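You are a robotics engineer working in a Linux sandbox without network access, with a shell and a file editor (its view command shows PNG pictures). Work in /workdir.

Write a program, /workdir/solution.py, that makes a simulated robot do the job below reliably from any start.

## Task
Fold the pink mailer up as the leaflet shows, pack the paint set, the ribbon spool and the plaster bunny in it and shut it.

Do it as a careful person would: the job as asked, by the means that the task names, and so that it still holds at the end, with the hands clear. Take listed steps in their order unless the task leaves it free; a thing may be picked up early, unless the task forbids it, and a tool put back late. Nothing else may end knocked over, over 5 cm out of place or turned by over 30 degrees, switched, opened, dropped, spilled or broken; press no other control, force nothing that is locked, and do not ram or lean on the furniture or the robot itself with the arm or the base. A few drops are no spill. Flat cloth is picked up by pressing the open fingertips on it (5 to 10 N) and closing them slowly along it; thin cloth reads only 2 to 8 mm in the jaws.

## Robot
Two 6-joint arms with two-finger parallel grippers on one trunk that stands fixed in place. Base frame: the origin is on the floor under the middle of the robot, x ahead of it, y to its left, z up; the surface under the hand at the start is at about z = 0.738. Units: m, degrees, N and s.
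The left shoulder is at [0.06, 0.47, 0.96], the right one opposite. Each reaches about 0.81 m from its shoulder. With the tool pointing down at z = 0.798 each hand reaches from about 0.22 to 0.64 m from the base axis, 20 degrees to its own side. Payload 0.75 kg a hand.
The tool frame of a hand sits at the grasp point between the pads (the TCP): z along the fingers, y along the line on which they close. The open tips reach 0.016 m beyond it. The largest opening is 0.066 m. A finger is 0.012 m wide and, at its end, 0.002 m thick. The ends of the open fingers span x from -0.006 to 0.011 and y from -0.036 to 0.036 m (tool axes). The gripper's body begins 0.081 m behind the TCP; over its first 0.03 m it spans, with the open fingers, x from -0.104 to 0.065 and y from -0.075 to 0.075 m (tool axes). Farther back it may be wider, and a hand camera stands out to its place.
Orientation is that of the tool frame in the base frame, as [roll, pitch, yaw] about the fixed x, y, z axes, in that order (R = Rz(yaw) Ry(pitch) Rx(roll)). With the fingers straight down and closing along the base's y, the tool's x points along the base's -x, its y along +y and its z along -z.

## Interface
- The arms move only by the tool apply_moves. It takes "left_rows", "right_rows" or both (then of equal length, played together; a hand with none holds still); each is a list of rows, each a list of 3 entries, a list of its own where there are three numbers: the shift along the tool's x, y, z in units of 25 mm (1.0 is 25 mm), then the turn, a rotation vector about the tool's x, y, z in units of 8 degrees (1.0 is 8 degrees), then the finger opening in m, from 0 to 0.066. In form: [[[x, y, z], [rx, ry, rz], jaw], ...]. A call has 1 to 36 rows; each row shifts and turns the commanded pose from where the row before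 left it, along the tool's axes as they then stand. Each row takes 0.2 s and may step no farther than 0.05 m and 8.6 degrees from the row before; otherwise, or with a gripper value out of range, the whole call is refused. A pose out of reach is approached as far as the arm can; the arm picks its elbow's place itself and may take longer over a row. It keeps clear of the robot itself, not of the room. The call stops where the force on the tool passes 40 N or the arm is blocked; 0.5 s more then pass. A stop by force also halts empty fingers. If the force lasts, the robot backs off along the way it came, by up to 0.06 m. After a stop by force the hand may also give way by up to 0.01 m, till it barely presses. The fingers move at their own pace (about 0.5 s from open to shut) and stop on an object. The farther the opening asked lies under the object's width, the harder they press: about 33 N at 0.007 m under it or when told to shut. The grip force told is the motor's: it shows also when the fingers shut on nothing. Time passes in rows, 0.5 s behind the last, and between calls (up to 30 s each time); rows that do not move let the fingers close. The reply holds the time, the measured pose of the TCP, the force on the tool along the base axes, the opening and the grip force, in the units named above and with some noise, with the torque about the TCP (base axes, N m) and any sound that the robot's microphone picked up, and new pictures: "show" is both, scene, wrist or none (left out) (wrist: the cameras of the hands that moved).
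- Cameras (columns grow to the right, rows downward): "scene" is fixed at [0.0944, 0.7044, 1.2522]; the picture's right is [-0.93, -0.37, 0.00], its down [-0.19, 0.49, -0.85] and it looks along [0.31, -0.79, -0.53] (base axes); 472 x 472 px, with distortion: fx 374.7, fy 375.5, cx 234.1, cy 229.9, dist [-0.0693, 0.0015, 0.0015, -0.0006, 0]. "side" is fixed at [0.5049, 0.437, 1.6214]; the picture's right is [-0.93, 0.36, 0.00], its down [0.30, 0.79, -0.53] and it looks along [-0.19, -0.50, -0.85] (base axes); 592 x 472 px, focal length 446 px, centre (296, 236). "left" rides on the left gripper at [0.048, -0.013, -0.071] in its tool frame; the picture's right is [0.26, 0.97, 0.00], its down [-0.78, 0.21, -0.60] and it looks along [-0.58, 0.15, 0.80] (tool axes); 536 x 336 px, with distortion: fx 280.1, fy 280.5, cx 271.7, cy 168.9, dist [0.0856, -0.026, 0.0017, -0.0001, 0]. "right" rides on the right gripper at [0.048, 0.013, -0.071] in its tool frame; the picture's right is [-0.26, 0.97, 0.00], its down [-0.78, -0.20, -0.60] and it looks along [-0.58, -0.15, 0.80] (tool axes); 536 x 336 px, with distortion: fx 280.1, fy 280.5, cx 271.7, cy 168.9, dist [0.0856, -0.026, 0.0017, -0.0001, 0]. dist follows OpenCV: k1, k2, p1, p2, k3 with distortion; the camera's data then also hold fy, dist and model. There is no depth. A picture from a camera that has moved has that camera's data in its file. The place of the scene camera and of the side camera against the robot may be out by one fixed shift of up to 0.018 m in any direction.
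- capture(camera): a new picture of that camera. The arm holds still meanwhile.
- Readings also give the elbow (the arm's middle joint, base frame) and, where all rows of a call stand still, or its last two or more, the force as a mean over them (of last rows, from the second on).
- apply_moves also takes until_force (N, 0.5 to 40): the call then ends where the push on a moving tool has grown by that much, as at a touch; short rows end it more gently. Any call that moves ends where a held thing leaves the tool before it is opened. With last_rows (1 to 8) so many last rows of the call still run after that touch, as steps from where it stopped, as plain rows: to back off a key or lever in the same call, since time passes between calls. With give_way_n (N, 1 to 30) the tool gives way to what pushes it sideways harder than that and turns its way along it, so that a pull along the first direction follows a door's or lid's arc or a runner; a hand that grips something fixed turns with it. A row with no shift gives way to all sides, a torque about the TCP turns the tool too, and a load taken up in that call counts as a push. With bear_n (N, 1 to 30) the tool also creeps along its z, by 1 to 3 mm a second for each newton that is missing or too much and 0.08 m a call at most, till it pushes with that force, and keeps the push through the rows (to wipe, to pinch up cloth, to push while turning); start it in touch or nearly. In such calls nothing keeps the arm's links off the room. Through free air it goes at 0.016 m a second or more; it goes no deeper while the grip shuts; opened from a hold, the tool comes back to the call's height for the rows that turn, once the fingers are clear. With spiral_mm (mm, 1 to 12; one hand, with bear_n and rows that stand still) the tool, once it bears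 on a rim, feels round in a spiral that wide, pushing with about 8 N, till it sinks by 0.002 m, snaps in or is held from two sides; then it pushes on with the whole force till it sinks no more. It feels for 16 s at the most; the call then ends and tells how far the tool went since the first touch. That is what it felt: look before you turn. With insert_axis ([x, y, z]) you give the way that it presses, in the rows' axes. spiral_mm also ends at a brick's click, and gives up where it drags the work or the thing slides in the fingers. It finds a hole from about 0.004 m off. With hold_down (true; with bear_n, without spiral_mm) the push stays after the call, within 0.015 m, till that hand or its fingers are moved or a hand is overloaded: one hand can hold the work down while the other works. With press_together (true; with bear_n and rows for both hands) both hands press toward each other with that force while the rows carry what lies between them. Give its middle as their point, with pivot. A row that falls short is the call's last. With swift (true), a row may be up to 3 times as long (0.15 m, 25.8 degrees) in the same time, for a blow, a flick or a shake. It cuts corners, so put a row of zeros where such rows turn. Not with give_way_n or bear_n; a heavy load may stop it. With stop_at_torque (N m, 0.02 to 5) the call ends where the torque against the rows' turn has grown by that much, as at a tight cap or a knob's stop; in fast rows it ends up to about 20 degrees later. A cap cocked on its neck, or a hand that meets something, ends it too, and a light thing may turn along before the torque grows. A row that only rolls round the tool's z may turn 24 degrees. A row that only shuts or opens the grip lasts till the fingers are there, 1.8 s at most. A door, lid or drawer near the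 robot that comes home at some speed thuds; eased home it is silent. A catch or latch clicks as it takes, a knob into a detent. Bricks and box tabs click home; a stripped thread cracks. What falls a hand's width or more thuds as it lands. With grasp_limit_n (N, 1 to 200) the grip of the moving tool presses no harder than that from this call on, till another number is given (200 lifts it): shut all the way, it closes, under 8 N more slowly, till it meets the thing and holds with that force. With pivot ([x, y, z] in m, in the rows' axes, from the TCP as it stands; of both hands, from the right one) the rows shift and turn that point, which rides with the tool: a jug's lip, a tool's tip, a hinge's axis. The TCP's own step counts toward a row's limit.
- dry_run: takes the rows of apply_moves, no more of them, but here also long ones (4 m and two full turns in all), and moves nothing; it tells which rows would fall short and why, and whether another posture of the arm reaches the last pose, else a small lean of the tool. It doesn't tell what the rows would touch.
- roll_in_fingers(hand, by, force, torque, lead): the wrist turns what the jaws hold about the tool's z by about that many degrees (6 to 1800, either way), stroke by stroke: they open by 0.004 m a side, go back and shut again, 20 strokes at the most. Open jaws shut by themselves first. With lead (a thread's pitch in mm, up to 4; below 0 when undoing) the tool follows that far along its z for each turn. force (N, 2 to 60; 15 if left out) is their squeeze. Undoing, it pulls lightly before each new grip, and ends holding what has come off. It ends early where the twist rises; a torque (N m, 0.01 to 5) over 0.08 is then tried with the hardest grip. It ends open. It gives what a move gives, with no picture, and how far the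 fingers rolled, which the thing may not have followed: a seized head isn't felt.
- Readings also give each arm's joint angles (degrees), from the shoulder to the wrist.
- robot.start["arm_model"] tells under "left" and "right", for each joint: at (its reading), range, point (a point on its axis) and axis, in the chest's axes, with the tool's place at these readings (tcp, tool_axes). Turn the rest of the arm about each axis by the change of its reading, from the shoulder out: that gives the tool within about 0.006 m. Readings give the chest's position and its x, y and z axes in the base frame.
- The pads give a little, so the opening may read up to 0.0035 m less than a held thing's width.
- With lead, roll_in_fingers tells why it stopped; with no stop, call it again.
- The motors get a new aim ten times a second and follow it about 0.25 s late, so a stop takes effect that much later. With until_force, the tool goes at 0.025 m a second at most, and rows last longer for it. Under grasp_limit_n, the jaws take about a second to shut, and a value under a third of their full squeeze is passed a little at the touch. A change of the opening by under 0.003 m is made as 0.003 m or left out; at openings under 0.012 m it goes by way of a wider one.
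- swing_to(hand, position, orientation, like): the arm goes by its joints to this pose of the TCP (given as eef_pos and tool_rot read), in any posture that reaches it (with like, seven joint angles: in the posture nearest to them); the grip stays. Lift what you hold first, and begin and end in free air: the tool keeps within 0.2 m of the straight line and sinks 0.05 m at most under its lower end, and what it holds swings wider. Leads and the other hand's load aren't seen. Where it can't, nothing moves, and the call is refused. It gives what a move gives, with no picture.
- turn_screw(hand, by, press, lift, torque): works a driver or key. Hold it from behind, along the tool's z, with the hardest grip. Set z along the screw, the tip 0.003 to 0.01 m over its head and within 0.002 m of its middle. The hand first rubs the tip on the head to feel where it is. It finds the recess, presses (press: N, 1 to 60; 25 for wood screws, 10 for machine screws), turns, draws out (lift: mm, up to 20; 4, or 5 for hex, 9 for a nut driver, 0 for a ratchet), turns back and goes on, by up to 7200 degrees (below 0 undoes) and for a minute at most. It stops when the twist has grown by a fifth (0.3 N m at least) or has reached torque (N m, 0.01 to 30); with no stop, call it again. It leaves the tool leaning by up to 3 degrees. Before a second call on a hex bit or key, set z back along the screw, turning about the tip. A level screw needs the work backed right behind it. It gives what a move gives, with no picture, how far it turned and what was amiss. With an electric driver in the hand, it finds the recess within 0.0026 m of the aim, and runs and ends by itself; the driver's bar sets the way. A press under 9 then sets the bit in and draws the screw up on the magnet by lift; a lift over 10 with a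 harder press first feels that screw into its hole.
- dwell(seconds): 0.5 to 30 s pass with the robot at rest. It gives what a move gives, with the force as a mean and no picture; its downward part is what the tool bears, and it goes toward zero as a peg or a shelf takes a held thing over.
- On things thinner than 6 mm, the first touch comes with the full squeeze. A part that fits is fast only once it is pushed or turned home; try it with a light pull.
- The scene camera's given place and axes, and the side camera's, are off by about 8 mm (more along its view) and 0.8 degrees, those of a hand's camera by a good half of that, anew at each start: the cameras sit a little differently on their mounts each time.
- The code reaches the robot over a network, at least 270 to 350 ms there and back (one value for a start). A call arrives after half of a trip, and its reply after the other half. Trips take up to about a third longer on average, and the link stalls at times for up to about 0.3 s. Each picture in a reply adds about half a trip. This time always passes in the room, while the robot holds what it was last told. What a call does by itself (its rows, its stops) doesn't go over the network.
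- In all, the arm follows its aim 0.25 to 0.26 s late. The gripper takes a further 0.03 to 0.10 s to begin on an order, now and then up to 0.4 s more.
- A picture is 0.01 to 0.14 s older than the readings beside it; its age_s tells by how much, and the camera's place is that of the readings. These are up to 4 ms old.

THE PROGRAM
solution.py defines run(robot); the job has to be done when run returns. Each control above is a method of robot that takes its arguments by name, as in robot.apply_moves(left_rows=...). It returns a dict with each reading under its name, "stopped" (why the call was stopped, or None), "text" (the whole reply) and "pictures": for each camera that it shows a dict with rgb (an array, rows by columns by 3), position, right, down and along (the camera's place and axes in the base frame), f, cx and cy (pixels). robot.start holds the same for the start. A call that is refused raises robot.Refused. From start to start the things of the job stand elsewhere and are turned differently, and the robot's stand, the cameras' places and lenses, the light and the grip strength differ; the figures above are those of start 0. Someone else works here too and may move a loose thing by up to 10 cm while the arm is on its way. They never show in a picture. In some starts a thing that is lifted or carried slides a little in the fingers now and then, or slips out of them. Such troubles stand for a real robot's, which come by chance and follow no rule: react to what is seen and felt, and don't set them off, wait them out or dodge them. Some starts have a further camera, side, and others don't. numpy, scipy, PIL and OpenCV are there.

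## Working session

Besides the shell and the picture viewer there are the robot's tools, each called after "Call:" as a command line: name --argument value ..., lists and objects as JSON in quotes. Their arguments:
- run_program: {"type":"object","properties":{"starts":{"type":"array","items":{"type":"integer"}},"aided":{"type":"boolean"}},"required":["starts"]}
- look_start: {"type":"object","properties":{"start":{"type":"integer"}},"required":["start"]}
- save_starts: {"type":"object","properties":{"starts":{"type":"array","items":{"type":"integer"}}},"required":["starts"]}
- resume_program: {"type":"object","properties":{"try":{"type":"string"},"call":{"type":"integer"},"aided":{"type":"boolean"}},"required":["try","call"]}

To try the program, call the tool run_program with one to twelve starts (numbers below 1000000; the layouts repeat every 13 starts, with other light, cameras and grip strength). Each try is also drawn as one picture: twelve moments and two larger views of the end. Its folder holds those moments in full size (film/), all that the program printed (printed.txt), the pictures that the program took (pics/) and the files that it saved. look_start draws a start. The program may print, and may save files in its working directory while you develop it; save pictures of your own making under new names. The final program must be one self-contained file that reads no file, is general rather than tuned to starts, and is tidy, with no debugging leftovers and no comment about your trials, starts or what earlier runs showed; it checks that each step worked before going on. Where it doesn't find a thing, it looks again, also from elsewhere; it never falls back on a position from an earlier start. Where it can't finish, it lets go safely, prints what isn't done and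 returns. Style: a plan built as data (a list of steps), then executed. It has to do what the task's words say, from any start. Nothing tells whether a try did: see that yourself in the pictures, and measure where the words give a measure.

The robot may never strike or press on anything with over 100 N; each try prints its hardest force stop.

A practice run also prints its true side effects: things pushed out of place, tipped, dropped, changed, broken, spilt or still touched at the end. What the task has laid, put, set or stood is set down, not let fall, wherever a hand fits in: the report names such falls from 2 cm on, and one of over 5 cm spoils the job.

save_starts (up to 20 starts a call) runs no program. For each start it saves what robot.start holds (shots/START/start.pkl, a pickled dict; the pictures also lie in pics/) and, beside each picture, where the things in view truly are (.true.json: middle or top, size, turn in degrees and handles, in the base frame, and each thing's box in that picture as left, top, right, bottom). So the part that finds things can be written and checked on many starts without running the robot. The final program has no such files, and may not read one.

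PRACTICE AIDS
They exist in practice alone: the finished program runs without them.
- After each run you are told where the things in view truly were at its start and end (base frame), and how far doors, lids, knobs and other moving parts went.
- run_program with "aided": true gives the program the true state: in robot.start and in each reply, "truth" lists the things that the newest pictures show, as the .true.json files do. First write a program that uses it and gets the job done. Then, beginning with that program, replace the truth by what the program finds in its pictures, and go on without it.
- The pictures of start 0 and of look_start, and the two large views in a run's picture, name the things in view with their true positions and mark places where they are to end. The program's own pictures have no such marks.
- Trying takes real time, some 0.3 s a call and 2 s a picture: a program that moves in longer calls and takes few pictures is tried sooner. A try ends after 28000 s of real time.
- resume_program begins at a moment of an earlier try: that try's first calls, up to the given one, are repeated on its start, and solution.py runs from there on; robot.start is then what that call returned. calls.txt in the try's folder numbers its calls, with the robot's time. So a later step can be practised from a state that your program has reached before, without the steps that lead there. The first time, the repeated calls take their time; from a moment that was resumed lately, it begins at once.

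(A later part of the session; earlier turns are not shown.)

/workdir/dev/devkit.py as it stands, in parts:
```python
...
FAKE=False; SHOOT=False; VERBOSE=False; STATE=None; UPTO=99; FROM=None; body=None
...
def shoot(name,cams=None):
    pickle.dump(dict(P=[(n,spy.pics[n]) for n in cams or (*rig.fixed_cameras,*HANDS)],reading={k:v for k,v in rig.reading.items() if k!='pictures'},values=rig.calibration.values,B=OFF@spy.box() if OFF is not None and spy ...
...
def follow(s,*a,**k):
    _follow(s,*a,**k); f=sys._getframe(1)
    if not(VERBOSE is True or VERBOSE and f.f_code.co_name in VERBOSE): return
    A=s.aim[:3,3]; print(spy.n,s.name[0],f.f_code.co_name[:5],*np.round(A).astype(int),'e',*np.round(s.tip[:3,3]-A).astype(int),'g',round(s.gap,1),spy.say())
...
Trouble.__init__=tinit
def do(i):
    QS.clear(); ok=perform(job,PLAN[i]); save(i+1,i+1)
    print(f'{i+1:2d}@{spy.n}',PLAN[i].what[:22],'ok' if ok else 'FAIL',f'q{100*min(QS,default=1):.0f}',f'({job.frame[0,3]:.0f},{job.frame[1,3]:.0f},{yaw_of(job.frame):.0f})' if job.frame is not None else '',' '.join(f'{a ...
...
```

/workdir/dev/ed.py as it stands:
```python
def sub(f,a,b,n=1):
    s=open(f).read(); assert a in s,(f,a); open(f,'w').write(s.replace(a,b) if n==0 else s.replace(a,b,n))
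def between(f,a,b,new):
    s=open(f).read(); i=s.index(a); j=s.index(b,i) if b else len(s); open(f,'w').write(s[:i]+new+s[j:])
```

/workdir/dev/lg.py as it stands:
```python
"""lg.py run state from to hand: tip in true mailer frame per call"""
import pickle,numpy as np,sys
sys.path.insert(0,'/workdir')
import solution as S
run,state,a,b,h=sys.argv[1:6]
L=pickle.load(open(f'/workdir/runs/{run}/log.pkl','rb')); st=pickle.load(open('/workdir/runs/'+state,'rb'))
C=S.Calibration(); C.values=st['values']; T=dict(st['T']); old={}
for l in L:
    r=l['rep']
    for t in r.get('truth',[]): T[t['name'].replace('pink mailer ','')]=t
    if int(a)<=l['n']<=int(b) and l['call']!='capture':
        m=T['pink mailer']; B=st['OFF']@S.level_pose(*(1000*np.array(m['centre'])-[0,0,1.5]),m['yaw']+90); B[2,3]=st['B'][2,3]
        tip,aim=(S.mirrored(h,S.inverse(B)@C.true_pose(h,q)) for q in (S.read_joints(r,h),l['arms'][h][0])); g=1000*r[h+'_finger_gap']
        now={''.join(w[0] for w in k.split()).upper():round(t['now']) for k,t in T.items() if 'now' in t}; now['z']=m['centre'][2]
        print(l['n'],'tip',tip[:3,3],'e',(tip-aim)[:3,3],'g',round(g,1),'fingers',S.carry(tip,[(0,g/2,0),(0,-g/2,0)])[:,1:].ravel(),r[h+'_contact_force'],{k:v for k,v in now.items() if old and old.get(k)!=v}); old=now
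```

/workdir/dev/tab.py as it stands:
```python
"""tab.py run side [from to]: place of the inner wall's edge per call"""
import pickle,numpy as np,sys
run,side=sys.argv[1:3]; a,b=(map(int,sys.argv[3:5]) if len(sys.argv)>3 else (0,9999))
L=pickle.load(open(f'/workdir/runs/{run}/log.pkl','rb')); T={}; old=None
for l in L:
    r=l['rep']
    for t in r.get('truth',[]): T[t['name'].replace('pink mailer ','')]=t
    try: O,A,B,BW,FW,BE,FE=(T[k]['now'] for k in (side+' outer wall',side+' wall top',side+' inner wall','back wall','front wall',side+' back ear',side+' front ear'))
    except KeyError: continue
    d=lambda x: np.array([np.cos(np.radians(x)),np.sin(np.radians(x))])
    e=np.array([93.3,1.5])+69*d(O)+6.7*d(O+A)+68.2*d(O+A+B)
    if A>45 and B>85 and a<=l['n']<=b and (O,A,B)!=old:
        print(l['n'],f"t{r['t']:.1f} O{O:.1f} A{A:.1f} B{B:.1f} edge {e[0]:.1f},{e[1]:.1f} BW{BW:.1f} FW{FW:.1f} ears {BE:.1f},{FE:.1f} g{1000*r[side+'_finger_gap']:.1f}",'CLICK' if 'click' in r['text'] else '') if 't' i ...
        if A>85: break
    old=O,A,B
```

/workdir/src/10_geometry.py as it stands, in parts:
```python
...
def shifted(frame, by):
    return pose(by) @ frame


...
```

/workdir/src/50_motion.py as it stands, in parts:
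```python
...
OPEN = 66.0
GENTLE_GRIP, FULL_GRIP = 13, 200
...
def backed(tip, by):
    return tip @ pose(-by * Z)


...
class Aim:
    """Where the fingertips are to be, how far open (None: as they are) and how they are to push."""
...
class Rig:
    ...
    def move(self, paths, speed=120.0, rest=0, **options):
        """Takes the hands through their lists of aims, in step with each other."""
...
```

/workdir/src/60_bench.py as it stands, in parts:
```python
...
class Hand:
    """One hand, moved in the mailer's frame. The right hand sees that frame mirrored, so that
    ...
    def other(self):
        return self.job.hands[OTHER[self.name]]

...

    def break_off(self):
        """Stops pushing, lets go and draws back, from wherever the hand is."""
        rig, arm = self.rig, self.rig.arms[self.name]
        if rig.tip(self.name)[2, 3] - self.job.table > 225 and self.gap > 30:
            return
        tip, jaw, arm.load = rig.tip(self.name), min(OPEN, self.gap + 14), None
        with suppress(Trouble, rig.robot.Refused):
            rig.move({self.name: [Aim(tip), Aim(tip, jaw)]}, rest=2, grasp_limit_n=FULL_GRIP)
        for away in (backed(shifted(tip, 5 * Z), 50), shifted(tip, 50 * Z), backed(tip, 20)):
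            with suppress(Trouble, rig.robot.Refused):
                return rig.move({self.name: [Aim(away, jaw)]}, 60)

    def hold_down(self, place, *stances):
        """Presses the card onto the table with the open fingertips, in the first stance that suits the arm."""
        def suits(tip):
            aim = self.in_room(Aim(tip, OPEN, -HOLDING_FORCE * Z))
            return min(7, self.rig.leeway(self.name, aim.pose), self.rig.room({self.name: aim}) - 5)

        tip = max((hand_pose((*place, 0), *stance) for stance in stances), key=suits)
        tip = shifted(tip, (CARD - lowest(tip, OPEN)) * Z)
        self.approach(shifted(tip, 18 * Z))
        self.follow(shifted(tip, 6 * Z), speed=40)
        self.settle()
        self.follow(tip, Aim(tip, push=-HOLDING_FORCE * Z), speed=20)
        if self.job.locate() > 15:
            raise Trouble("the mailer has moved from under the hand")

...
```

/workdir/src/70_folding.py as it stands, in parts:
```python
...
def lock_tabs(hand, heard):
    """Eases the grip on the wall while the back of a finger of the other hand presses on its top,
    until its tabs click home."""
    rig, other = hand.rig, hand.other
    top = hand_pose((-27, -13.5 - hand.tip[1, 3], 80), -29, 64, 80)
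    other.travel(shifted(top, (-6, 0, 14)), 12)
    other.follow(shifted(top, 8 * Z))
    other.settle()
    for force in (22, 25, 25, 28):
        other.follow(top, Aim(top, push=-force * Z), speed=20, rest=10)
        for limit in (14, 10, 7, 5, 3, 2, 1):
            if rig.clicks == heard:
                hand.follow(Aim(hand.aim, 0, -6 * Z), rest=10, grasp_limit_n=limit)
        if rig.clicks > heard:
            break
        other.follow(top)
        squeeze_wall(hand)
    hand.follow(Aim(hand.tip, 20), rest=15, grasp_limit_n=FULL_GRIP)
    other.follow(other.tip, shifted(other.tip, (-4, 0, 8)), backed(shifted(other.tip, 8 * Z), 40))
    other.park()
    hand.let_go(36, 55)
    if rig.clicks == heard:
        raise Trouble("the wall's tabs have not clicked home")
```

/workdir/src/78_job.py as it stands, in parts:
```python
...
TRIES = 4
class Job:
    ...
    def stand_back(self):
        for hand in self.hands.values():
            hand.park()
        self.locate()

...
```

Call:
resume_program --try "061_start9" --call 425 --aided true

```text
start 9: the program ran to its end; ended at 1219 s after 143 calls; force stops 0; side effects: none; picture: runs/062_start9/film.png
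truly, at the start (base frame, m): pink mailer middle [0.335, -0.019, 0.742], turned -77.0 degrees; paint set middle [0.558, -0.388, 0.757], turned -171.0 degrees; pink mailer inside top [0.339, -0.018, 0.744], turned -77.0 degrees; ribbon spool middle [0.55, -0.318, 0.756], turned -174.0 degrees; plaster bunny middle [0.566, -0.468, 0.776], turned -84.0 degrees; pink mailer back wall middle [0.426, 0.001, 0.742], turned to -0.0 degrees (shut 90.0, open 0.0); pink mailer left outer wall middle [0.307, 0.106, 0.742], turned to -0.0 degrees (shut 90.0, open 0.0); pink mailer left back ear middle [0.4, 0.114, 0.742], turned to 0.0 degrees (shut 90.0, open 0.0); pink mailer front wall middle [0.244, -0.04, 0.742], turned to 0.0 degrees (shut 90.0, open 0.0); pink mailer left wall top middle [0.299, 0.143, 0.742], turned to 0.0 degrees (shut 90.0, open 0.0); pink mailer left front ear middle [0.22, 0.074, 0.742], turned to -0.0 degrees (shut 90.0, open 0.0); pink mailer right outer wall middle [0.363, -0.144, 0.742], turned to -0.0 degrees (shut 90.0, open 0.0); pink mailer right back ear middle [0.45, -0.113, 0.742], turned to 0.0 degrees (shut 90.0, open 0.0); pink mailer lid middle [0.516, 0.021, 0.742], turned to -0.0 degrees (shut 90.0, open 0.0); pink mailer left inner wall middle [0.291, 0.179, 0.742], turned to 0.0 degrees (shut 90.0, open 0.0); pink mailer right front ear middle [0.27, -0.153, 0.742], turned to -0.0 degrees (shut 90.0, open 0.0)
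truly, at the end (base frame, m): pink mailer middle [0.382, -0.023, 0.742], turned -89.0 degrees; paint set middle [0.558, -0.388, 0.757], turned -171.0 degrees; pink mailer inside top [0.386, -0.023, 0.744], turned -89.0 degrees; ribbon spool middle [0.55, -0.318, 0.756], turned -174.0 degrees; plaster bunny middle [0.566, -0.468, 0.776], turned -84.0 degrees; pink mailer right lid wing middle [0.492, -0.128, 0.843], turned to 1.0 degrees (shut 90.0, open 0.0); pink mailer right wall top middle [0.383, -0.113, 0.812], turned to 87.6 degrees (shut 90.0, open 0.0); pink mailer right outer wall middle [0.384, -0.116, 0.777], turned to 89.6 degrees (shut 90.0, open 0.0); pink mailer right front ear middle [0.35, -0.113, 0.776], turned to 89.5 degrees (shut 90.0, open 0.0); pink mailer left lid wing middle [0.488, 0.087, 0.843], turned to -0.2 degrees (shut 90.0, open 0.0); pink mailer right inner wall middle [0.383, -0.109, 0.778], turned to 91.8 degrees (shut 90.0, open 0.0); pink mailer right back ear middle [0.417, -0.112, 0.776], turned to 89.5 degrees (shut 90.0, open 0.0); pink mailer left wall top middle [0.38, 0.068, 0.812], turned to 86.6 degrees (shut 90.0, open 0.0); pink mailer left outer wall middle [0.38, 0.071, 0.777], turned to 89.6 degrees (shut 90.0, open 0.0); pink mailer left front ear middle [0.347, 0.067, 0.776], turned to 89.5 degrees (shut 90.0, open 0.0); pink mailer left inner wall middle [0.38, 0.064, 0.778], turned to 92.8 degrees (shut 90.0, open 0.0)
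truly, parts that move: pink mailer back wall turns from 90 (shut) to 0 (open) degrees: -0 at the start, -0.5 to 151.9 on the way, 89 at the end; pink mailer left outer wall turns from 90 (shut) to 0 (open) degrees: -0 at the start, -3.9 to 90.5 on the way, 89.6 at the end; pink mailer left back ear turns from 90 (shut) to 0 (open) degrees: 0 at the start, -47.7 to 150.1 on the way, 89.5 at the end; pink mailer front wall turns from 90 (shut) to 0 (open) degrees: 0 at the start, 0 to 146.5 on the way, 89.1 at the end; pink mailer left wall top turns from 90 (shut) to 0 (open) degrees: 0 at the start, 0 to 87.7 on the way, 86.6 at the end; pink mailer left front ear turns from 90 (shut) to 0 (open) degrees: -0 at the start, -48.4 to 148.8 on the way, 89.5 at the end; pink mailer right outer wall turns from 90 (shut) to 0 (open) degrees: -0 at the start, -4.1 to 90.4 on the way, 89.6 at the end; pink mailer right back ear turns from 90 (shut) to 0 (open) degrees: 0 at the start, -46.6 to 148.7 on the way, 89.5 at the end
```

```bash
cd /workdir; ./outs; python3 dev/tab.py 062_start9 right; python3 dev/tab.py 062_start9 left
```

```text
## 062_start9
STATE t off 875.2 877.3 425
443 r squee 30 89 48 e 0 -5 0 g 24.0 @385,35,-1 BW76 FW88 LBE87 LFE87 L-55 RBE89 RFE90 RIW116 RLW1 ROW90 RWT30 TF-1
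444 r squee 30 90 48 e -1 -4 0 g 21.8 @384,35,-1 BW77 RIW117 RWT33
445 r squee 30 89 48 e -1 -2 0 g 19.5 BW78 RBE90 RWT37
446 r squee 30 89 48 e -1 -1 0 g 16.6 BW79 RIW121 RWT39
447 r squee 30 90 48 e 1 0 0 g 12.2 @385,35,0 BW80 RIW124 RWT44
448 r squee 30 89 48 e 1 1 0 g 9.0 @385,36,0 BW81 RWT52
454 l lock_ -27 -104 88 e -2 2 -1 g 12.2 t1 BW82 LFE86 RIW121 RWT59
458 l lock_ -27 -104 80 e 0 -4 0 g 7.0 @386,35,0 t2 RIW118 RWT62
459 r lock_ 30 89 48 e 3 4 -1 g 8.3 @385,34,0 t1 RIW116 RWT64
460 r lock_ 30 89 48 e 2 4 -1 g 8.6 RIW113 RWT67
461 r lock_ 30 89 48 e 2 4 -1 g 9.0 @385,34,1 BW83 RIW108 RWT72
   ! 462 heard: click, click
462 r lock_ 30 89 48 e 2 4 -1 g 9.3 BW87 RIW100 RWT80
463 r lock_ 32 93 47 e 0 0 -1 g 20.2 @385,33,1 BW88 RIW92 RWT88
464 l lock_ -57 -89 104 e 0 -1 2 g 12.2 @384,33,1 t0
11@473 roll the right wall in ok q93 (384,31,1) BW87 RIW90 ROW89 RWT91 | 
12@516 raise the left wall ok q93 (384,-36,1) LIW39 LOW31 LWT9 | @385,-34,1 FW89 LFE87 LIW37 LOW31 LWT10 L-56
534 l squee 30 90 41 e 0 2 0 g 9.0 @383,-32,2 LBE90 LFE90 LIW124 LOW90 LWT54
540 r lock_ -27 -107 88 e -1 1 -3 g 12.2 @382,-31,2 LIW120 LWT60
544 r lock_ -27 -107 80 e -1 -5 0 g 7.0 @383,-30,2 t2 LIW116 LWT63
545 l lock_ 30 90 41 e 1 6 0 g 8.6 @383,-29,2 t1 LWT64
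546 l lock_ 30 90 41 e 1 6 0 g 8.6 @383,-29,1
547 l lock_ 30 90 41 e 1 6 0 g 8.6 LIW115 LWT65
548 l lock_ 30 90 41 e 1 6 0 g 8.6 @383,-28,1
549 l lock_ 30 90 41 e 1 6 0 g 8.6 t0 LIW114 LWT66
550 l lock_ 30 90 41 e 1 6 0 g 8.6 
551 l lock_ 30 90 41 e 1 6 0 g 8.6 
552 r lock_ -27 -107 80 e 1 -3 2 g 11.5 @383,-29,1
553 l squee 30 90 41 e 1 4 0 g 8.3 @383,-30,1 LIW115 LWT65
554 r lock_ -27 -107 80 e 1 -5 -1 g 6.7 @383,-29,1 t2 LIW108 LWT72
555 l lock_ 30 90 41 e 2 6 -1 g 9.0 t1 LIW105 LWT75
556 l lock_ 30 90 41 e 2 6 -1 g 9.0 LIW103 LWT77
   ! 557 heard: click, click
557 l lock_ 30 90 41 e 2 6 -1 g 9.3 BW89 LIW97 LWT83
558 l lock_ 32 96 40 e -2 5 -1 g 20.2 @382,-28,0 LIW93 LWT88
559 r lock_ -57 -93 104 e -1 0 0 g 12.2 @382,-27,0 t0 LWT87
   locate 568 moved 12 q [95]  RFE82/90
13@568 roll the left wall in  ok q93 (381,-24,1) BW88 LIW91 LOW90 LWT94 | @382,-23,1
real 381s
448 t938.0 O90.4 A52.5 B123.6 edge 83.3,6.5 BW80.7 FW88.2 ears 90.0,90.0 g9.0 
449 t939.1 O90.4 A54.3 B123.2 edge 84.9,6.2 BW80.9 FW88.2 ears 90.0,90.0 g8.6 
450 t940.8 O90.4 A56.6 B122.3 edge 86.4,6.0 BW81.1 FW88.2 ears 90.0,90.0 g8.0 
451 t942.3 O90.4 A57.5 B121.8 edge 86.8,5.9 BW81.3 FW88.2 ears 90.0,90.0 g8.0 
452 t950.7 O90.4 A58.5 B121.0 edge 87.0,5.8 BW81.6 FW88.2 ears 90.0,89.9 g8.0 
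453 t954.9 O90.4 A58.7 B120.9 edge 87.1,5.7 BW81.7 FW88.2 ears 90.0,89.9 g8.0 
454 t956.0 O90.4 A58.7 B120.8 edge 87.0,5.7 BW81.7 FW88.2 ears 90.0,89.9 g8.0 
458 t964.4 O90.3 A61.5 B118.2 edge 87.0,5.5 BW82.1 FW88.2 ears 89.9,89.9 g8.3 
459 t967.5 O90.2 A63.5 B116.2 edge 86.9,5.3 BW82.3 FW88.2 ears 89.8,89.8 g8.3 
460 t970.6 O90.1 A66.8 B113.1 edge 87.0,4.9 BW82.5 FW88.2 ears 89.7,89.7 g8.6 
461 t973.6 O90.0 A71.9 B108.2 edge 87.1,4.4 BW82.8 FW88.2 ears 89.6,89.6 g9.0 
462 t976.7 O89.7 A80.1 B100.2 edge 87.1,3.5 BW87.3 FW88.2 ears 89.5,89.5 g9.3 CLICK
463 t980.8 O89.6 A88.5 B91.8 edge 87.0,2.5 BW87.6 FW88.2 ears 89.5,89.5 g20.2 
534 t1125.4 O90.4 A53.7 B123.7 edge 84.8,6.3 BW88.0 FW88.8 ears 90.0,90.0 g9.0 
535 t1126.5 O90.4 A56.7 B122.2 edge 86.4,5.9 BW88.0 FW88.8 ears 90.0,90.0 g8.3 
536 t1129.1 O90.4 A58.8 B120.7 edge 86.9,5.7 BW88.0 FW88.8 ears 89.9,89.9 g8.3 
537 t1130.6 O90.4 A59.0 B120.6 edge 87.1,5.7 BW88.2 FW88.8 ears 89.9,89.9 g8.3 
538 t1139.3 O90.4 A59.5 B120.1 edge 87.0,5.7 BW88.2 FW88.8 ears 90.0,90.0 g8.3 
539 t1143.6 O90.4 A59.6 B120.0 edge 87.0,5.6 BW88.2 FW88.8 ears 90.0,90.0 g8.3 
542 t1147.2 O90.4 A59.7 B119.9 edge 87.0,5.6 BW88.2 FW88.8 ears 90.0,90.0 g8.3 
544 t1152.8 O90.2 A63.2 B116.5 edge 86.9,5.3 BW88.2 FW88.8 ears 89.8,89.8 g8.6 
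545 t1155.9 O90.2 A63.7 B116.1 edge 87.0,5.2 BW88.2 FW88.8 ears 89.8,89.8 g8.6 
546 t1159.0 O90.2 A64.2 B115.6 edge 87.0,5.2 BW88.2 FW88.8 ears 89.8,89.8 g8.6 
547 t1162.0 O90.2 A64.7 B115.2 edge 87.1,5.1 BW88.2 FW88.8 ears 89.8,89.8 g8.6 
548 t1165.1 O90.2 A65.1 B114.7 edge 87.0,5.1 BW88.2 FW88.8 ears 89.7,89.7 g8.6 
549 t1168.2 O90.1 A65.5 B114.3 edge 87.0,5.1 BW88.2 FW88.8 ears 89.7,89.7 g8.6 
550 t1171.3 O90.1 A65.9 B114.0 edge 87.1,5.0 BW88.2 FW88.8 ears 89.7,89.7 g8.6 
551 t1174.3 O90.1 A66.3 B113.6 edge 87.0,5.0 BW88.2 FW88.8 ears 89.7,89.7 g8.6 
552 t1176.2 O90.3 A65.9 B114.0 edge 87.0,5.0 BW88.2 FW88.8 ears 89.9,89.9 g8.3 
553 t1180.3 O90.3 A65.3 B114.6 edge 87.1,5.1 BW88.2 FW88.8 ears 89.9,89.9 g8.3 
554 t1184.4 O89.9 A72.2 B107.9 edge 87.0,4.4 BW88.2 FW88.8 ears 89.6,89.6 g9.0 
555 t1187.5 O89.8 A74.9 B105.3 edge 87.1,4.1 BW88.2 FW88.8 ears 89.6,89.6 g9.0 
556 t1190.6 O89.8 A76.9 B103.4 edge 87.1,3.8 BW88.2 FW88.8 ears 89.5,89.5 g9.0 
557 t1193.7 O89.7 A82.9 B97.4 edge 87.0,3.2 BW88.6 FW88.9 ears 89.5,89.5 g9.3 CLICK
558 t1197.8 O89.6 A87.7 B92.6 edge 87.0,2.6 BW88.9 FW89.0 ears 89.5,89.5 g20.2 
```

```bash
cd /workdir && for d in runs/053_* runs/054_* runs/060_* runs/061_* runs/062_*; do echo $d $(stat -c %y $d/*.pkl | sort | sed -n '1p;$p' | cut -c12-19) $(stat -c %y $d/film.png | cut -c12-19); done; python3 dev/lg.py 062_start9 061_start9/state_10.pkl 452 464 left | cut -c1-150;  python3 dev/lg.py 062_start9 061_start9/state_10.pkl 539 559 right | cut -c1-150
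```

```text
runs/053_start0 02:40:06 02:40:06 00:00:00
runs/053_start11 02:40:06 02:40:07 00:00:00
runs/053_start3 02:40:05 02:40:05 00:00:00
runs/053_start6 02:40:04 02:44:51 00:00:00
runs/054_start0 02:47:43 03:03:52 00:00:00
runs/054_start11 02:47:45 03:03:22 00:00:00
runs/054_start3 02:47:42 02:47:44 00:00:00
runs/054_start6 02:47:40 02:52:49 00:00:00
runs/060_start2 03:41:59 03:43:51 00:00:00
runs/060_start7 03:42:01 03:44:06 00:00:00
runs/060_start9 03:42:00 03:43:33 00:00:00
runs/061_start6 03:58:02 04:28:20 00:00:00
runs/061_start9 03:58:04 04:22:54 00:00:00
runs/062_start9 04:52:18 04:56:22 00:00:00
452 tip [-41.6  96.1 117.2] e [ -9.3 199.4  23.2] g 17.9 fingers [102.2 121.6  90.  112.8] [0.2, -1.7, 2.9] {}
453 tip [ -33.7 -102.    94.1] e [-1.4  1.3  0.1] g 12.2 fingers [-101.5   99.3 -102.5   88.9] [-3.0, 8.6, 3.1] {'LFE': 86, 'RWT': 59}
454 tip [ -27.9 -101.1   86.7] e [-1.6  2.1 -1.3] g 12.2 fingers [-100.6   91.9 -101.7   81.6] [-2.9, 8.0, 3.7] {}
455 tip [ -27.5 -104.2   87.3] e [-1.2 -1.  -0.7] g 12.2 fingers [-103.7   92.5 -104.8   82.2] [-3.6, 8.5, 4.7] {}
456 tip [ -26.6 -103.8   86.6] e [-0.3 -0.6 -1.4] g 12.2 fingers [-103.3   91.8 -104.4   81.5] [-1.2, -2.6, 2.1] {}
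457 tip [ -25.4 -102.5   87.5] e [ 0.9  0.8 -0.5] g 12.2 fingers [-102.    92.7 -103.    82.3] [0.9, -1.5, 2.2] {}
458 tip [ -27.1 -105.9   80.4] e [ 0.2 -3.6  0.4] g 7.0 fingers [-105.6   83.3 -106.2   77.5] [-2.4, 5.9, 24.5] {'RIW': 118, 'RWT': 62, 'z': 0.746}
459 tip [ -25.9 -104.6   80.2] e [ 0.4 -3.3  0.2] g 7.0 fingers [-104.3   83.1 -104.8   77.2] [-1.0, 7.0, 26.5] {'RIW': 116, 'RWT': 64, 'z': 0.745}
460 tip [ -26.1 -105.    80.1] e [ 0.2 -3.7  0.1] g 7.4 fingers [-104.7   83.2 -105.3   77. ] [-0.5, 6.5, 25.7] {'RIW': 113, 'RWT': 67}
461 tip [ -27.6 -104.3   79.3] e [ 0.5 -3.5 -0.7] g 7.7 fingers [-104.    82.6 -104.6   76.1] [-1.5, 6.8, 26.0] {'BW': 83, 'RIW': 108, 'RWT': 72, 'z':
462 tip [ -27.6 -103.9   79. ] e [ 0.4 -3.1 -1. ] g 8.0 fingers [-103.6   82.3 -104.2   75.6] [-1.3, 5.2, 24.6] {'BW': 87, 'RIW': 100, 'RWT': 80}
463 tip [ -27.5 -102.9   78. ] e [ 0.5 -3.1 -2. ] g 8.0 fingers [-102.6   81.3 -103.2   74.6] [-1.6, 4.0, 23.2] {'BW': 88, 'RIW': 92, 'RWT': 88, 'z': 
464 tip [-56.8 -85.4 106.5] e [ 0.3 -0.8  2.3] g 12.2 fingers [-84.9 111.6 -85.9 101.4] [3.1, -9.1, -6.3] {'z': 0.742}
539 tip [ -30.7 -103.3   91.2] e [-0.1  1.4 -2.8] g 12.2 fingers [-102.8   96.4 -103.8   86. ] [-3.0, -7.8, 3.6] {}
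540 tip [ -25.2 -103.6   84.9] e [-0.6  1.1 -3.1] g 12.2 fingers [-103.1   90.  -104.    79.7] [-2.5, -7.8, 4.4] {}
541 tip [ -24.5 -103.7   85.8] e [ 0.1  1.  -2.2] g 12.2 fingers [-103.2   91.  -104.2   80.6] [0.2, -1.1, -4.2] {}
542 tip [ -24.9 -104.5   85.3] e [-0.3  0.2 -2.7] g 12.2 fingers [-104.    90.5 -104.9   80.2] [-1.1, 0.5, -3.3] {}
543 tip [ -24.2 -104.2   86.8] e [ 0.4  0.5 -1.2] g 12.2 fingers [-103.7   92.  -104.7   81.7] [0.6, 3.1, -4.8] {}
544 tip [ -26.2 -108.6   79.9] e [-0.6 -4.9 -0.1] g 7.0 fingers [-108.4   82.9 -108.9   77. ] [-2.6, -4.9, 26.6] {'LWT': 63, 'LIW': 116, 'z': 0.745}
545 tip [ -26.3 -107.5   79.9] e [-0.6 -4.8 -0.1] g 7.0 fingers [-107.3   82.9 -107.8   77. ] [-1.0, -3.6, 26.6] {'LWT': 64}
546 tip [ -28.  -107.1   79.9] e [-0.6 -4.8 -0.1] g 7.0 fingers [-106.8   82.9 -107.3   77. ] [-1.1, -4.2, 26.2] {'z': 0.744}
547 tip [ -28.  -107.1   79.8] e [-0.6 -4.8 -0.2] g 7.0 fingers [-106.8   82.7 -107.3   76.9] [-0.5, -4.6, 25.9] {'LWT': 65, 'LIW': 115}
548 tip [ -28.  -106.1   79.8] e [-0.5 -4.8 -0.2] g 7.0 fingers [-105.8   82.7 -106.3   76.9] [-0.8, -4.9, 24.8] {'z': 0.743}
549 tip [ -28.  -106.1   79.7] e [-0.5 -4.8 -0.3] g 7.0 fingers [-105.8   82.6 -106.3   76.8] [-0.1, -5.1, 26.6] {'LWT': 66, 'LIW': 114}
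550 tip [ -28.  -106.1   79.7] e [-0.5 -4.8 -0.3] g 7.0 fingers [-105.8   82.6 -106.3   76.8] [-1.0, -3.5, 25.6] {}
551 tip [ -28.  -106.1   79.7] e [-0.5 -4.8 -0.3] g 7.0 fingers [-105.8   82.7 -106.3   76.8] [-0.3, -3.8, 26.3] {}
552 tip [ -26.5 -104.8   82.1] e [ 1.  -2.6  2.1] g 11.5 fingers [-104.4   86.9 -105.3   77.2] [-0.2, -5.0, 3.9] {}
553 tip [ -26.  -105.    82.2] e [ 1.4 -1.7  2.2] g 11.5 fingers [-104.5   87.1 -105.5   77.3] [-0.9, -4.7, 3.3] {'LWT': 65, 'LIW': 115}
554 tip [ -27.  -107.4   79.1] e [ 0.5 -5.2 -0.9] g 6.7 fingers [-107.2   81.9 -107.7   76.3] [-1.2, 0.8, 28.3] {'LWT': 72, 'LIW': 108, 'z': 0.745}
555 tip [ -26.9 -107.4   78.9] e [ 0.6 -5.2 -1.1] g 6.7 fingers [-107.2   81.7 -107.7   76.1] [0.2, 0.9, 27.6] {'LWT': 75, 'LIW': 105}
556 tip [ -26.8 -107.4   78.7] e [ 0.7 -5.1 -1.3] g 7.0 fingers [-107.1   81.7 -107.6   75.8] [0.3, 0.9, 27.7] {'LWT': 77, 'LIW': 103, 'z': 0.744}
557 tip [ -26.8 -107.2   78. ] e [ 0.6 -4.9 -2. ] g 7.4 fingers [-106.9   81.1 -107.4   74.9] [0.5, 0.1, 26.5] {'BW': 89, 'LWT': 83, 'LIW': 97}
558 tip [ -27.7 -105.5   77.5] e [ 0.5 -4.7 -2.5] g 7.4 fingers [-105.3   80.6 -105.7   74.4] [1.4, 0.5, 25.6] {'LWT': 88, 'LIW': 93}
559 tip [-58.6 -84.6 103.5] e [-1.2  0.4 -0.4] g 12.2 fingers [-84.2 108.5 -85.   98.4] [2.1, 8.3, -6.0] {'LWT': 87, 'z': 0.742}
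```

```bash
cd /workdir && cat src/72_lid.py src/74_packing.py src/43_things.py
```

```text
# ---------------------------------------------------------------- the lid

LID_PLACE, SHUTTING_PLACE = (356, 15, 0), (366, 60, 12)


def lid_folds(slope, flap=0):
    return {"back wall": 89, "lid": slope - 89, "tuck flap": flap}


def flap_grasp(slope, flap):
    return grasp("tuck flap", (281, 60), 80, -1, lid_folds(slope, flap))


def fold_flap(job):
    """Pinches the tuck flap from the side and folds it far over."""
    hold_front_wall(job.right, LID_PLACE, 16)
    hand, slope, flap = job.left, lid_slope(job), job.folds["tuck flap"]
    hand.travel(backed(flap_grasp(slope, flap), 40), 50)
    hand.follow(flap_grasp(slope, flap))
    hand.pinch("the tuck flap")
    job.expect({"tuck flap": 78, "lid": job.folds["lid"]})
    hand.follow(*[flap_grasp(slope, flap) for flap in np.linspace(flap, 135, 10)], rest=20)
    hand.follow(*[flap_grasp(slope, flap) for flap in (120, 100, 82)])
    hand.let_go(back=40)
    job.right.let_go()


def fork(slope, wing, radius, slack, force=0, tilt=20):
    """The hand with its upper fingertip against the outside of the wing and its lower finger under the lid."""
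    jaw = max(12, radius * sin(wing - tilt) + slack)
    place = (196, 81.5, CARD / 2) + radius * toward(90, wing)
    return Aim(panel_frames(lid_folds(slope))["lid"] @ pad_pose(place, -90, 90 - tilt, 180, -jaw), jaw, -force * Y)


def fold_wing(job, side):
    """Pinches a wing to fold it up, then squeezes it far over, so that it stays square to the lid."""
    hand, name = job.hands[side], f"{side} lid wing"

    def wing_grasp(wing):
        return grasp("left lid wing", (196, 122), 79, 1, {**lid_folds(slope), "left lid wing": wing})

    bring(job, LID_PLACE, 14)
    hand.other.hold_down((27, 0), (0, 28, 0))
    slope, wing = lid_slope(job), job.folds[name]
    hand.travel(backed(wing_grasp(wing), 40), 50)
    hand.follow(wing_grasp(wing))
    hand.pinch("the lid's wing")
    job.expect({name: 55})
    hand.follow(*map(wing_grasp, np.linspace(wing, 100, 5)), rest=10)
    hand.follow(*map(wing_grasp, (80, 55)))
    hand.let_go(back=35)
    start = fork(slope, 25, 85, 12)
    hand.travel(start.pose, start.jaw)
    hand.follow(*[fork(slope, wing, 44, 12, force) for wing, force in ((40, 0), (60, 1.5), (85, 2.4), (110, 2.2), (130, 1.8))],
                speed=40)
    hand.follow(fork(slope, 149, 44, 2, 1.2), speed=30, rest=20)
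    job.expect({name: 86, "lid": job.folds["lid"]})
    hand.follow(fork(slope, 125, 44, 12), fork(slope, 95, 44, 12), fork(slope, 50, 60, 25))
    hand.other.let_up()


def corner_straddle(slope, flap, on_lid=32, on_flap=32, slant=45, v=25):
    """The hand with one fingertip on the lid and the other on the tuck flap, so far from their crease."""
    frames = panel_frames(lid_folds(slope, flap))
    rear = carry(frames["lid"], (242.4 - on_lid, v, 0))
    front = carry(frames["tuck flap"], (242.4 + on_flap, v, 0))
    across = unit(rear - front)
    along = cos(slant) * np.cross(Y, across) - sin(slant) * Y
    return Aim(pose((rear + front) / 2, np.column_stack([np.cross(across, along), across, along])),
               min(OPEN, np.linalg.norm(front - rear)))


def raise_lid(job):
    """Swings the lid past upright by a wing."""
    def wing_grasp(slope):
        return grasp("left lid wing", (192, 116), 50, 1, {**lid_folds(slope), "left lid wing": 88})

    bring(job, SHUTTING_PLACE, 14)
    hand, start = job.left, lid_slope(job)
    hand.approach(backed(wing_grasp(start), 45), 30)
    hand.follow(wing_grasp(start))
    hand.pinch("the lid's wing")
    job.expect({"lid": 8})
    hand.follow(*[Aim(wing_grasp(slope), push=-2.5 * Z) for slope in np.linspace(start, 118, 7)], rest=15)
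    hand.follow(wing_grasp(106))
    hand.let_go(back=40)


def lid_press(slope, jaw, lean=0, slant=25, force=2):
    """The hand with its rear fingertip on the lid."""
    place = carry(panel_frames(lid_folds(slope))["lid"], (210, 25, 0))
    axes = turn(-lean * Y) @ turn(-slant * X) @ hand_pose(place, twist=90)[:3, :3]
    return Aim(pose(place, axes) @ pose((0, -jaw / 2, 0)), jaw, -force * Z)


def shut_lid(job):
    """Brings the lid down with its flap bent in past the front wall, and presses it home."""
    bring(job, SHUTTING_PLACE, 14)
    hand, slope = job.left, lid_slope(job)
    start = corner_straddle(slope, job.folds["tuck flap"], slant=40)
    hand.approach(backed(start.pose, 45), OPEN)
    hand.follow(start.pose)
    job.expect({"lid": 91, "tuck flap": 88})
    for slope, flap, slant, force in ((slope, 85, 40, 2), (110, 105, 38, 4), (120, 117, 36, 3), (130, 123, 34, 2),
                                      (140, 123, 32, 2), (150, 122, 30, 2), (160, 116, 30, 2)):
        hand.follow(replace(corner_straddle(slope, flap, slant=slant), push=-force * Z), speed=30)
    hand.follow(lid_press(160, 38, 15, 30), lid_press(160, 60), speed=30)
    hand.follow(*[lid_press(slope, 60) for slope in (165, 170, 175, 180)], speed=20)
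    hand.follow(lid_press(180, 60, force=10), rest=8)
    hand.follow(hand.tip)
    hand.follow(shifted(hand.tip, 10 * Z), speed=20)
    hand.follow(shifted(hand.tip, 60 * Z))


# ---------------------------------------------------------------- packing

PACKER, PACKING_PLACE = "right", (338, 20, 21)
LEANS = (0, 8, -8, 16, -16, 24, -24, 34, -34, 46, -46)
LOOKOUTS = ((380, -400), (560, -380), (580, -130), (400, -150), (330, 60))
LEAST_BACKING = 0.28


def look_at(job, target, away):
    """A picture of the target from as steeply above it as the packing hand can get."""
    rig, obstacles = job.rig, job.obstacles()
    twists = yaw_of(rig.aim(PACKER)) + 60 * job.attempt + np.array([0, 40, -40, 80, -80, 130, -130, 180])
    for lean, twist in product((20, 4, -12, -28), twists):
        tip = view_pose(PACKER, target, away, lean, twist)
        if ease(job, tip, OPEN, obstacles) > 20:
            rig.travel(PACKER, tip, OPEN, obstacles)
            return rig.look(PACKER)
    raise Trouble("the hand's camera cannot be brought over that place")


def ease(job, tip, jaw, obstacles):
    """The room that the packing hand has at a pose; none if the arm would be at full stretch."""
    joints = job.rig.calibration.joints_for(PACKER, tip)
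    return job.rig.room({PACKER: Aim(tip, jaw)}, obstacles) if leeway(joints) > 1 and joints[2] > 28 else -np.inf


def find_things(job):
    """Looks over the table, from one place after another, until all things that are not packed are seen."""
    pictures = [job.rig.look(name) for name in job.rig.fixed_cameras]
    missing = [thing for thing in THINGS if thing not in job.packed]
    for number, place in enumerate(LOOKOUTS):
        pictures.append(look_at(job, (*place, job.table), 330))
        if number < 2:
            continue
        sighting = Sighting(pictures, job.table)
        for thing in list(missing):
            finds = [sighting.fit(thing, place, 18) for place in sighting.likely_places(thing)]
            where, backing = max(finds, key=lambda find: find[1], default=(None, 0))
            if backing > LEAST_BACKING:
                job.loose[thing] = where
                missing.remove(thing)
        if not missing:
            return
    raise Trouble(f"the {missing[0].name} is not to be seen")


def examine(job, thing):
    """The thing's pose, from a close look; if it is not where it was, it is sought anew."""
    for _ in range(2):
        if thing not in job.loose:
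            find_things(job)
        place = job.loose[thing][:3, 3]
        where, backing = Sighting([look_at(job, place, 200)], job.table).fit(thing, place[:2], 12)
        if backing > LEAST_BACKING:
            job.loose[thing] = where
            return where
        del job.loose[thing]
    raise Trouble(f"the {thing.name} is not where it seemed to be")


@dataclass
class Transfer:
    """The hand's poses for taking a thing of that width and for setting it down."""
    take: np.ndarray
    put: np.ndarray
    width: float

    @property
    def jaw(self):
        return min(OPEN, self.width + 26)

    @property
    def lookout(self):
        return shifted(self.take, 40 * Z) @ pose((30, 0, -55))


def plan_transfer(job, thing, goal, slack):
    """The roomiest way to take a thing across its narrow side, give or take the slack, and to set it
    down at the goal with that side along the goal's y; None if the arm cannot do that."""
    def pads(place, lean, twist):
        return hand_pose(place + height * Z, twist, lean, twist) @ pose(8 * Z)

    @lru_cache(None)
    def setting(lean, flip):
        put = goal @ pads(np.zeros(3), lean, flip)
        return put, min(ease(job, shifted(put, lift * Z), narrowest + 6, card) for lift in (0, 45, 95))

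    where, card, obstacles = job.loose[thing], job.card(), job.obstacles(but=thing)
    points = carry(where, thing.points)
    foot, height = np.r_[where[:2, 3], points[:, 2].min()], min(16, 0.62 * np.ptp(points[:, 2]))
    spans = {twist: (points - foot) @ toward(twist + 90) for twist in yaw_of(where) + np.arange(0, 360, 15)}
    narrowest, best = min(map(np.ptp, spans.values())), (-np.inf, None)
    for (twist, span), lean, flip in product(spans.items(), LEANS, (0, 180)):
        put, put_room = setting(lean, flip)
        score = 2 * min(put_room, 4) - 0.2 * abs(lean) - 2 * np.ptp(span)
        if np.ptp(span) > narrowest + slack or put_room < -1 or score + 10 < best[0]:
            continue
        plan = Transfer(pads(foot + toward(twist + 90) * (span.max() + span.min()) / 2, lean, twist), put, np.ptp(span))
        room = min(ease(job, tip, plan.jaw, obstacles) for tip in (plan.take, shifted(plan.take, 70 * Z), plan.lookout))
        if room > 2:
            first, last = (job.rig.calibration.joints_for(PACKER, tip) for tip in (plan.take, put))
            best = max(best, (score + min(room, 10) - 0.02 * np.abs(last - first).max(), plan), key=lambda pair: pair[0])
    return best[1]


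def lower(rig, goal):
    """Goes down to the goal in short steps until something bears the hand; tells how far above it that is."""
    rig.settle(PACKER)
    start = rig.aim(PACKER)
    for tip in between(start, goal, int(distance(start, goal)[0] / 7) + 1):
        rig.move({PACKER: [Aim(tip)]}, speed=40)
        if (rig.tip(PACKER) - tip)[2, 3] > 4.5:
            rig.move({PACKER: [Aim(shifted(rig.tip(PACKER), -Z))]})
            break
    return (rig.tip(PACKER) - goal)[2, 3]


def take(job, thing, plan):
    rig, where = job.rig, job.loose[thing]
    rig.travel(PACKER, plan.lookout, OPEN, job.obstacles())
    seen, backing = Sighting([rig.look(PACKER)], job.table).fit(thing, where[:2, 3], 8)
    if backing < LEAST_BACKING / 2 or distance(seen, where)[0] > 12:
        raise Trouble(f"the {thing.name} is no longer where it was")
    tip = shifted(plan.take, (seen - where)[:3, 3] * (0.5, 0.5, 0))
    rig.move({PACKER: [Aim(shifted(tip, 70 * Z), plan.jaw)]})
    if lower(rig, tip) > 5:
        raise Trouble(f"the fingers met something on their way down to the {thing.name}")
    rig.move({PACKER: [Aim(tip, 0)]}, rest=6, grasp_limit_n=GENTLE_GRIP)
    if abs(rig.gap(PACKER) - plan.width) > 12:
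        raise Trouble(f"the fingers missed the {thing.name}")
    rig.arms[PACKER].load = Solid([carry(inverse(plan.take) @ where, part) for part in thing.parts])
    del job.loose[thing]
    rig.move({PACKER: [Aim(shifted(tip, 25 * Z))]}, speed=50)


def put(job, tip, lift):
    """Sets down what the hand carries, from that far above the pose."""
    rig = job.rig
    rig.travel(PACKER, shifted(tip, lift * Z), 0, job.obstacles())
    if rig.gap(PACKER) < 10:
        raise Trouble("the thing has slipped out of the fingers")
    if lower(rig, shifted(tip, -2 * Z)) > 16:
        rig.move({PACKER: [Aim(shifted(tip, lift * Z))]}, speed=50)
        raise Trouble("something is in the way of setting it down")
    tip = rig.aim(PACKER)
    rig.arms[PACKER].load = None
    rig.move({PACKER: [Aim(tip, rig.gap(PACKER) + 8)]}, rest=3, grasp_limit_n=FULL_GRIP)
    rig.move({PACKER: [Aim(shifted(tip, 85 * Z))]}, speed=50)


def transfer(job, thing, plan, lift):
    """Carries the thing as planned, or else back; tells where it has been set down."""
    where = job.loose[thing]
    take(job, thing, plan)
    try:
        put(job, plan.put, lift)
    except Trouble:
        if job.rig.arms[PACKER].load and job.rig.gap(PACKER) > 10:
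            put(job, plan.take, 25)
        raise
    return plan.put @ inverse(plan.take) @ where


def bring_nearer(job, thing):
    """Sets a thing down where a packed one stood, turned so that it is easy to take."""
    for place in sorted(job.vacated, key=lambda place: np.linalg.norm(place - SHOULDER[PACKER][:2])):
        bearing = np.degrees(np.arctan2(*(place - SHOULDER[PACKER][:2])[::-1]))
        plan = plan_transfer(job, thing, level_pose(*place, job.table + TRAY_FLOOR, bearing), 12)
        if plan:
            job.loose[thing] = transfer(job, thing, plan, 25)
            return
    raise Trouble(f"the hand cannot get at the {thing.name}")


def pack(job, thing):
    def planned():
        examine(job, thing)
        return plan_transfer(job, thing, job.frame @ level_pose(*thing.berth[:2], CARD, thing.berth[2]), 1)

    bring(job, PACKING_PLACE, 14)
    plan = planned()
    if not plan:
        bring_nearer(job, thing)
        plan = planned()
    if not plan:
        raise Trouble(f"the hand finds no way to put the {thing.name} in")
    job.packed[thing] = inverse(job.frame) @ transfer(job, thing, plan, 95)
    job.vacated.append(plan.take[:2, 3])
    check_contents(job)


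def check_contents(job):
    """Looks into the mailer for all that has been put in."""
    sighting = Sighting([look_at(job, job.frame[:3, 3], 290)], job.table + CARD - TRAY_FLOOR)
    for thing, where in list(job.packed.items()):
        seen, backing = sighting.fit(thing, (job.frame @ where)[:2, 3], 8)
        job.packed[thing] = inverse(job.frame) @ seen
        print('contents', thing.name, job.packed[thing][:3, 3], round(backing, 2))


# ---------------------------------------------------------------- finding the things to be packed

TRAY_FLOOR = 5.0
CELL = 4.0
WORK_AREA = np.stack(np.meshgrid(np.arange(190, 800, CELL), np.arange(-600, 300, CELL), indexing="ij"), -1)


def ball(middle, radii):
    return middle + radii * unit([way for way in product(range(-2, 3), repeat=3) if np.abs(way).max() == 2])


def drum(radius, low, high):
    return np.array([(radius * cos(angle), radius * sin(angle), z) for angle in range(0, 360, 15) for z in (low, high)])


@dataclass(eq=False)
class Thing:
    """A thing's convex parts about its centre of mass, its tints (the telling one first),
    the ways in which it can lie (the usual one first) and its place (u, v, yaw) in the mailer."""
    name: str
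    parts: list
    tints: tuple
    rolls: tuple
    berth: tuple

    def __post_init__(self):
        self.points = Solid(self.parts).points

    def lying(self, x, y, base, yaw, roll):
        axes = turn(yaw * Z) @ turn(roll * X)
        return pose((x, y, base - (self.points @ axes[2]).min()), axes)


THINGS = (
    Thing("paint set", [np.array(list(product((-40, 40), (-15, 15), (-11, 11))), float)], ("teal", "white"), (0, 90), (5, -40, 0)),
    Thing("ribbon spool", [drum(24, -10, 10)], ("yellow", "white"), (0, 90), (0, 48, 90)),
    Thing("plaster bunny", [ball((5, 1, -7), (20, 17, 16)), ball((-14, 0, 10), (14, 13, 13)), ball((3, 2, 26), (9, 7, 10))],
          ("white",), (0, 90, -90), (18, 2, 0)))


def tints(picture, table):
    """How white, teal and yellow each pixel is against the colour of the table, from 0 to 1."""
    steps = np.diff(np.log(picture.smooth + 8), axis=2)
    pixels = picture.project(np.insert(WORK_AREA, 2, table, axis=2))
    columns, rows = pixels[picture.shows(pixels)].astype(int).T
    bare = steps[rows, columns][~(picture.dark | picture.pink)[rows, columns]]
    warmer = bare[bare.sum(1) <= np.percentile(bare.sum(1), 75)] if len(bare) else steps.reshape(-1, 2)
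    green, blue = np.moveaxis(steps - np.median(warmer, 0), 2, 0)
    teal = np.clip((green - 0.27) / 0.12, 0, 1) * np.clip((steps[..., 0] - 0.15) / 0.1, 0, 1)
    plain = (1 - teal) * ~(picture.dark | picture.pink)
    return {"teal": teal, "white": plain * np.clip((green + blue - 0.12) / 0.12, 0, 1),
            "yellow": plain * np.clip(np.minimum(2 * green - 0.12, -0.12) - blue, 0, 0.12) / 0.12}


class Sighting:
    """What some pictures say about the things."""

    def __init__(self, pictures, table):
        self.pictures, self.table = pictures, table
        self.tints = [tints(picture, table) for picture in pictures]

    def likely_places(self, thing, count=3):
        """Where spots of the thing's tints stand out from their surroundings; steep views count most."""
        grid = np.insert(WORK_AREA, 2, self.table + TRAY_FLOOR + 0.6 * np.ptp(thing.points[:, 2]), axis=2)
        votes, voters = 0, 0.2
        for picture, tint in zip(self.pictures, self.tints):
            pixels, weight = picture.project(grid), unit(picture.camera[:3, 3] - grid)[..., 2] ** 3

            def blurred(image, width):
                return ndimage.gaussian_filter(picture.shows(pixels) * sample(image, pixels), width / CELL)

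            own = sum(tint[name] for name in thing.tints)
            spot = (blurred(own, 11) - 2 * blurred(own, 40)) * np.minimum(1, 8 * blurred(tint[thing.tints[0]], 14))
            votes += weight * np.maximum(spot - 3 * blurred(sum(tint.values()) - own, 14), -0.1)
            voters += weight * blurred(np.maximum(~picture.hidden, tint["teal"]), 11)
        score = votes / voters
        peaks = (score == ndimage.maximum_filter(score, int(80 / CELL))) & (score > 0.03)
        return WORK_AREA[peaks][np.argsort(-score[peaks])][:count]

    def fit(self, thing, place, reach):
        """The thing's pose about that place, and how well the pictures bear it out, 1 at best."""
        def backing(where, images, growth=1.0):
            parts = [carry(where, growth * part) for part in thing.parts]
            return sum(support(*pair, parts) for pair in zip(self.pictures, images))

        def best(roll, yaw):
            def lying(values):
                return thing.lying(*values[:2], self.table + TRAY_FLOOR, values[2], roll)

            where = lying(search(lambda values: backing(lying(values), evidences), (*place, yaw), (reach, reach, 50), 12, 30))
            return backing(where, evidences) * (0.93 if roll else 1), where

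        shown = [np.maximum(~picture.dark, tint["teal"]).astype(np.float32) for picture, tint in zip(self.pictures, self.tints)]
        owns = [sum(tint[name] for name in thing.tints).astype(np.float32) for tint in self.tints]
        evidences = [1.5 * own - 0.5 * clear for own, clear in zip(owns, shown)]
        where = max((best(roll, yaw) for roll in thing.rolls for yaw in (0, 120, 240)), key=lambda find: find[0])[1]
        spill = backing(where, owns, 1.4) - backing(where, owns)
        return where, (backing(where, evidences) - spill) / (backing(where, shown) + 200)
```

```bash
cd /workdir && python3 - <<'E'
import sys; sys.path.insert(0,'dev')
from ed import *
sub('src/70_folding.py','''    for force in (22, 25, 25, 28):
        other.follow(top, Aim(top, push=-force * Z), speed=20, rest=10)
        for limit in (14, 10, 7, 5, 3, 2, 1):''','''    for force in (25, 27, 29, 30):
        other.follow(top, Aim(top, push=force * (0.06 * Y - Z)), speed=20, rest=5)
        for limit in (10, 6, 4, 3, 2, 1):''')
between('src/60_bench.py','    def break_off(self):','    def hold_down','''    def loosen(self):
        """Stops pushing and opens the fingers, wherever the hand is."""
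        rig, tip = self.rig, self.rig.tip(self.name)
        rig.arms[self.name].load = None
        with suppress(Trouble, rig.robot.Refused):
            rig.move({self.name: [Aim(tip), Aim(tip, min(OPEN, self.gap + 14))]}, rest=2, grasp_limit_n=FULL_GRIP)

    def draw_back(self):
        """Leaves the work by the first of a few short ways that the arm can go."""
        rig, tip = self.rig, self.rig.tip(self.name)
        if tip[2, 3] - self.job.table < 225:
            for away in (backed(shifted(tip, 5 * Z), 50), shifted(tip, 50 * Z), backed(tip, 20)):
                with suppress(Trouble, rig.robot.Refused):
                    return rig.move({self.name: [Aim(away)]}, 60)

''')
sub('src/78_job.py','''        for hand in self.hands.values():
            hand.break_off()
''','''        for action, hand in product((Hand.loosen, Hand.draw_back), self.hands.values()):
            action(hand)
''')
sub('dev/devkit.py','def do(i):','''_check=check_contents
def check_contents(job):
    try: _check(job)
    finally:
        if not FAKE: shoot(f'in{len(job.packed)}_{spy.n}',['right'])
def do(i):''')
E
cat > dev/exp.py <<'E'
STATE='061_*/state_10.pkl'; TRIES=1; VERBOSE=('lock_tabs','shut_lid')
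E
./mk; Q=1 python3 dev/fake.py 9 11 21
```

```text
layout 9 calls 289 real 10s
PLAN paint set lean 0.0 [10. 45. 77. -2. 56.  1.] [58. 53. 63. -2. 63. 37.]
PLAN ribbon spool lean 8.0 [ 17.  42.  85.   2.  44. 158.] [ 63.  60.  49.   5.  65. 129.]
PLAN plaster bunny lean 0.0 [  2.  45.  78.  -2.  56. -95.] [  61.   60.   47.   -2.   71. -140.]
```

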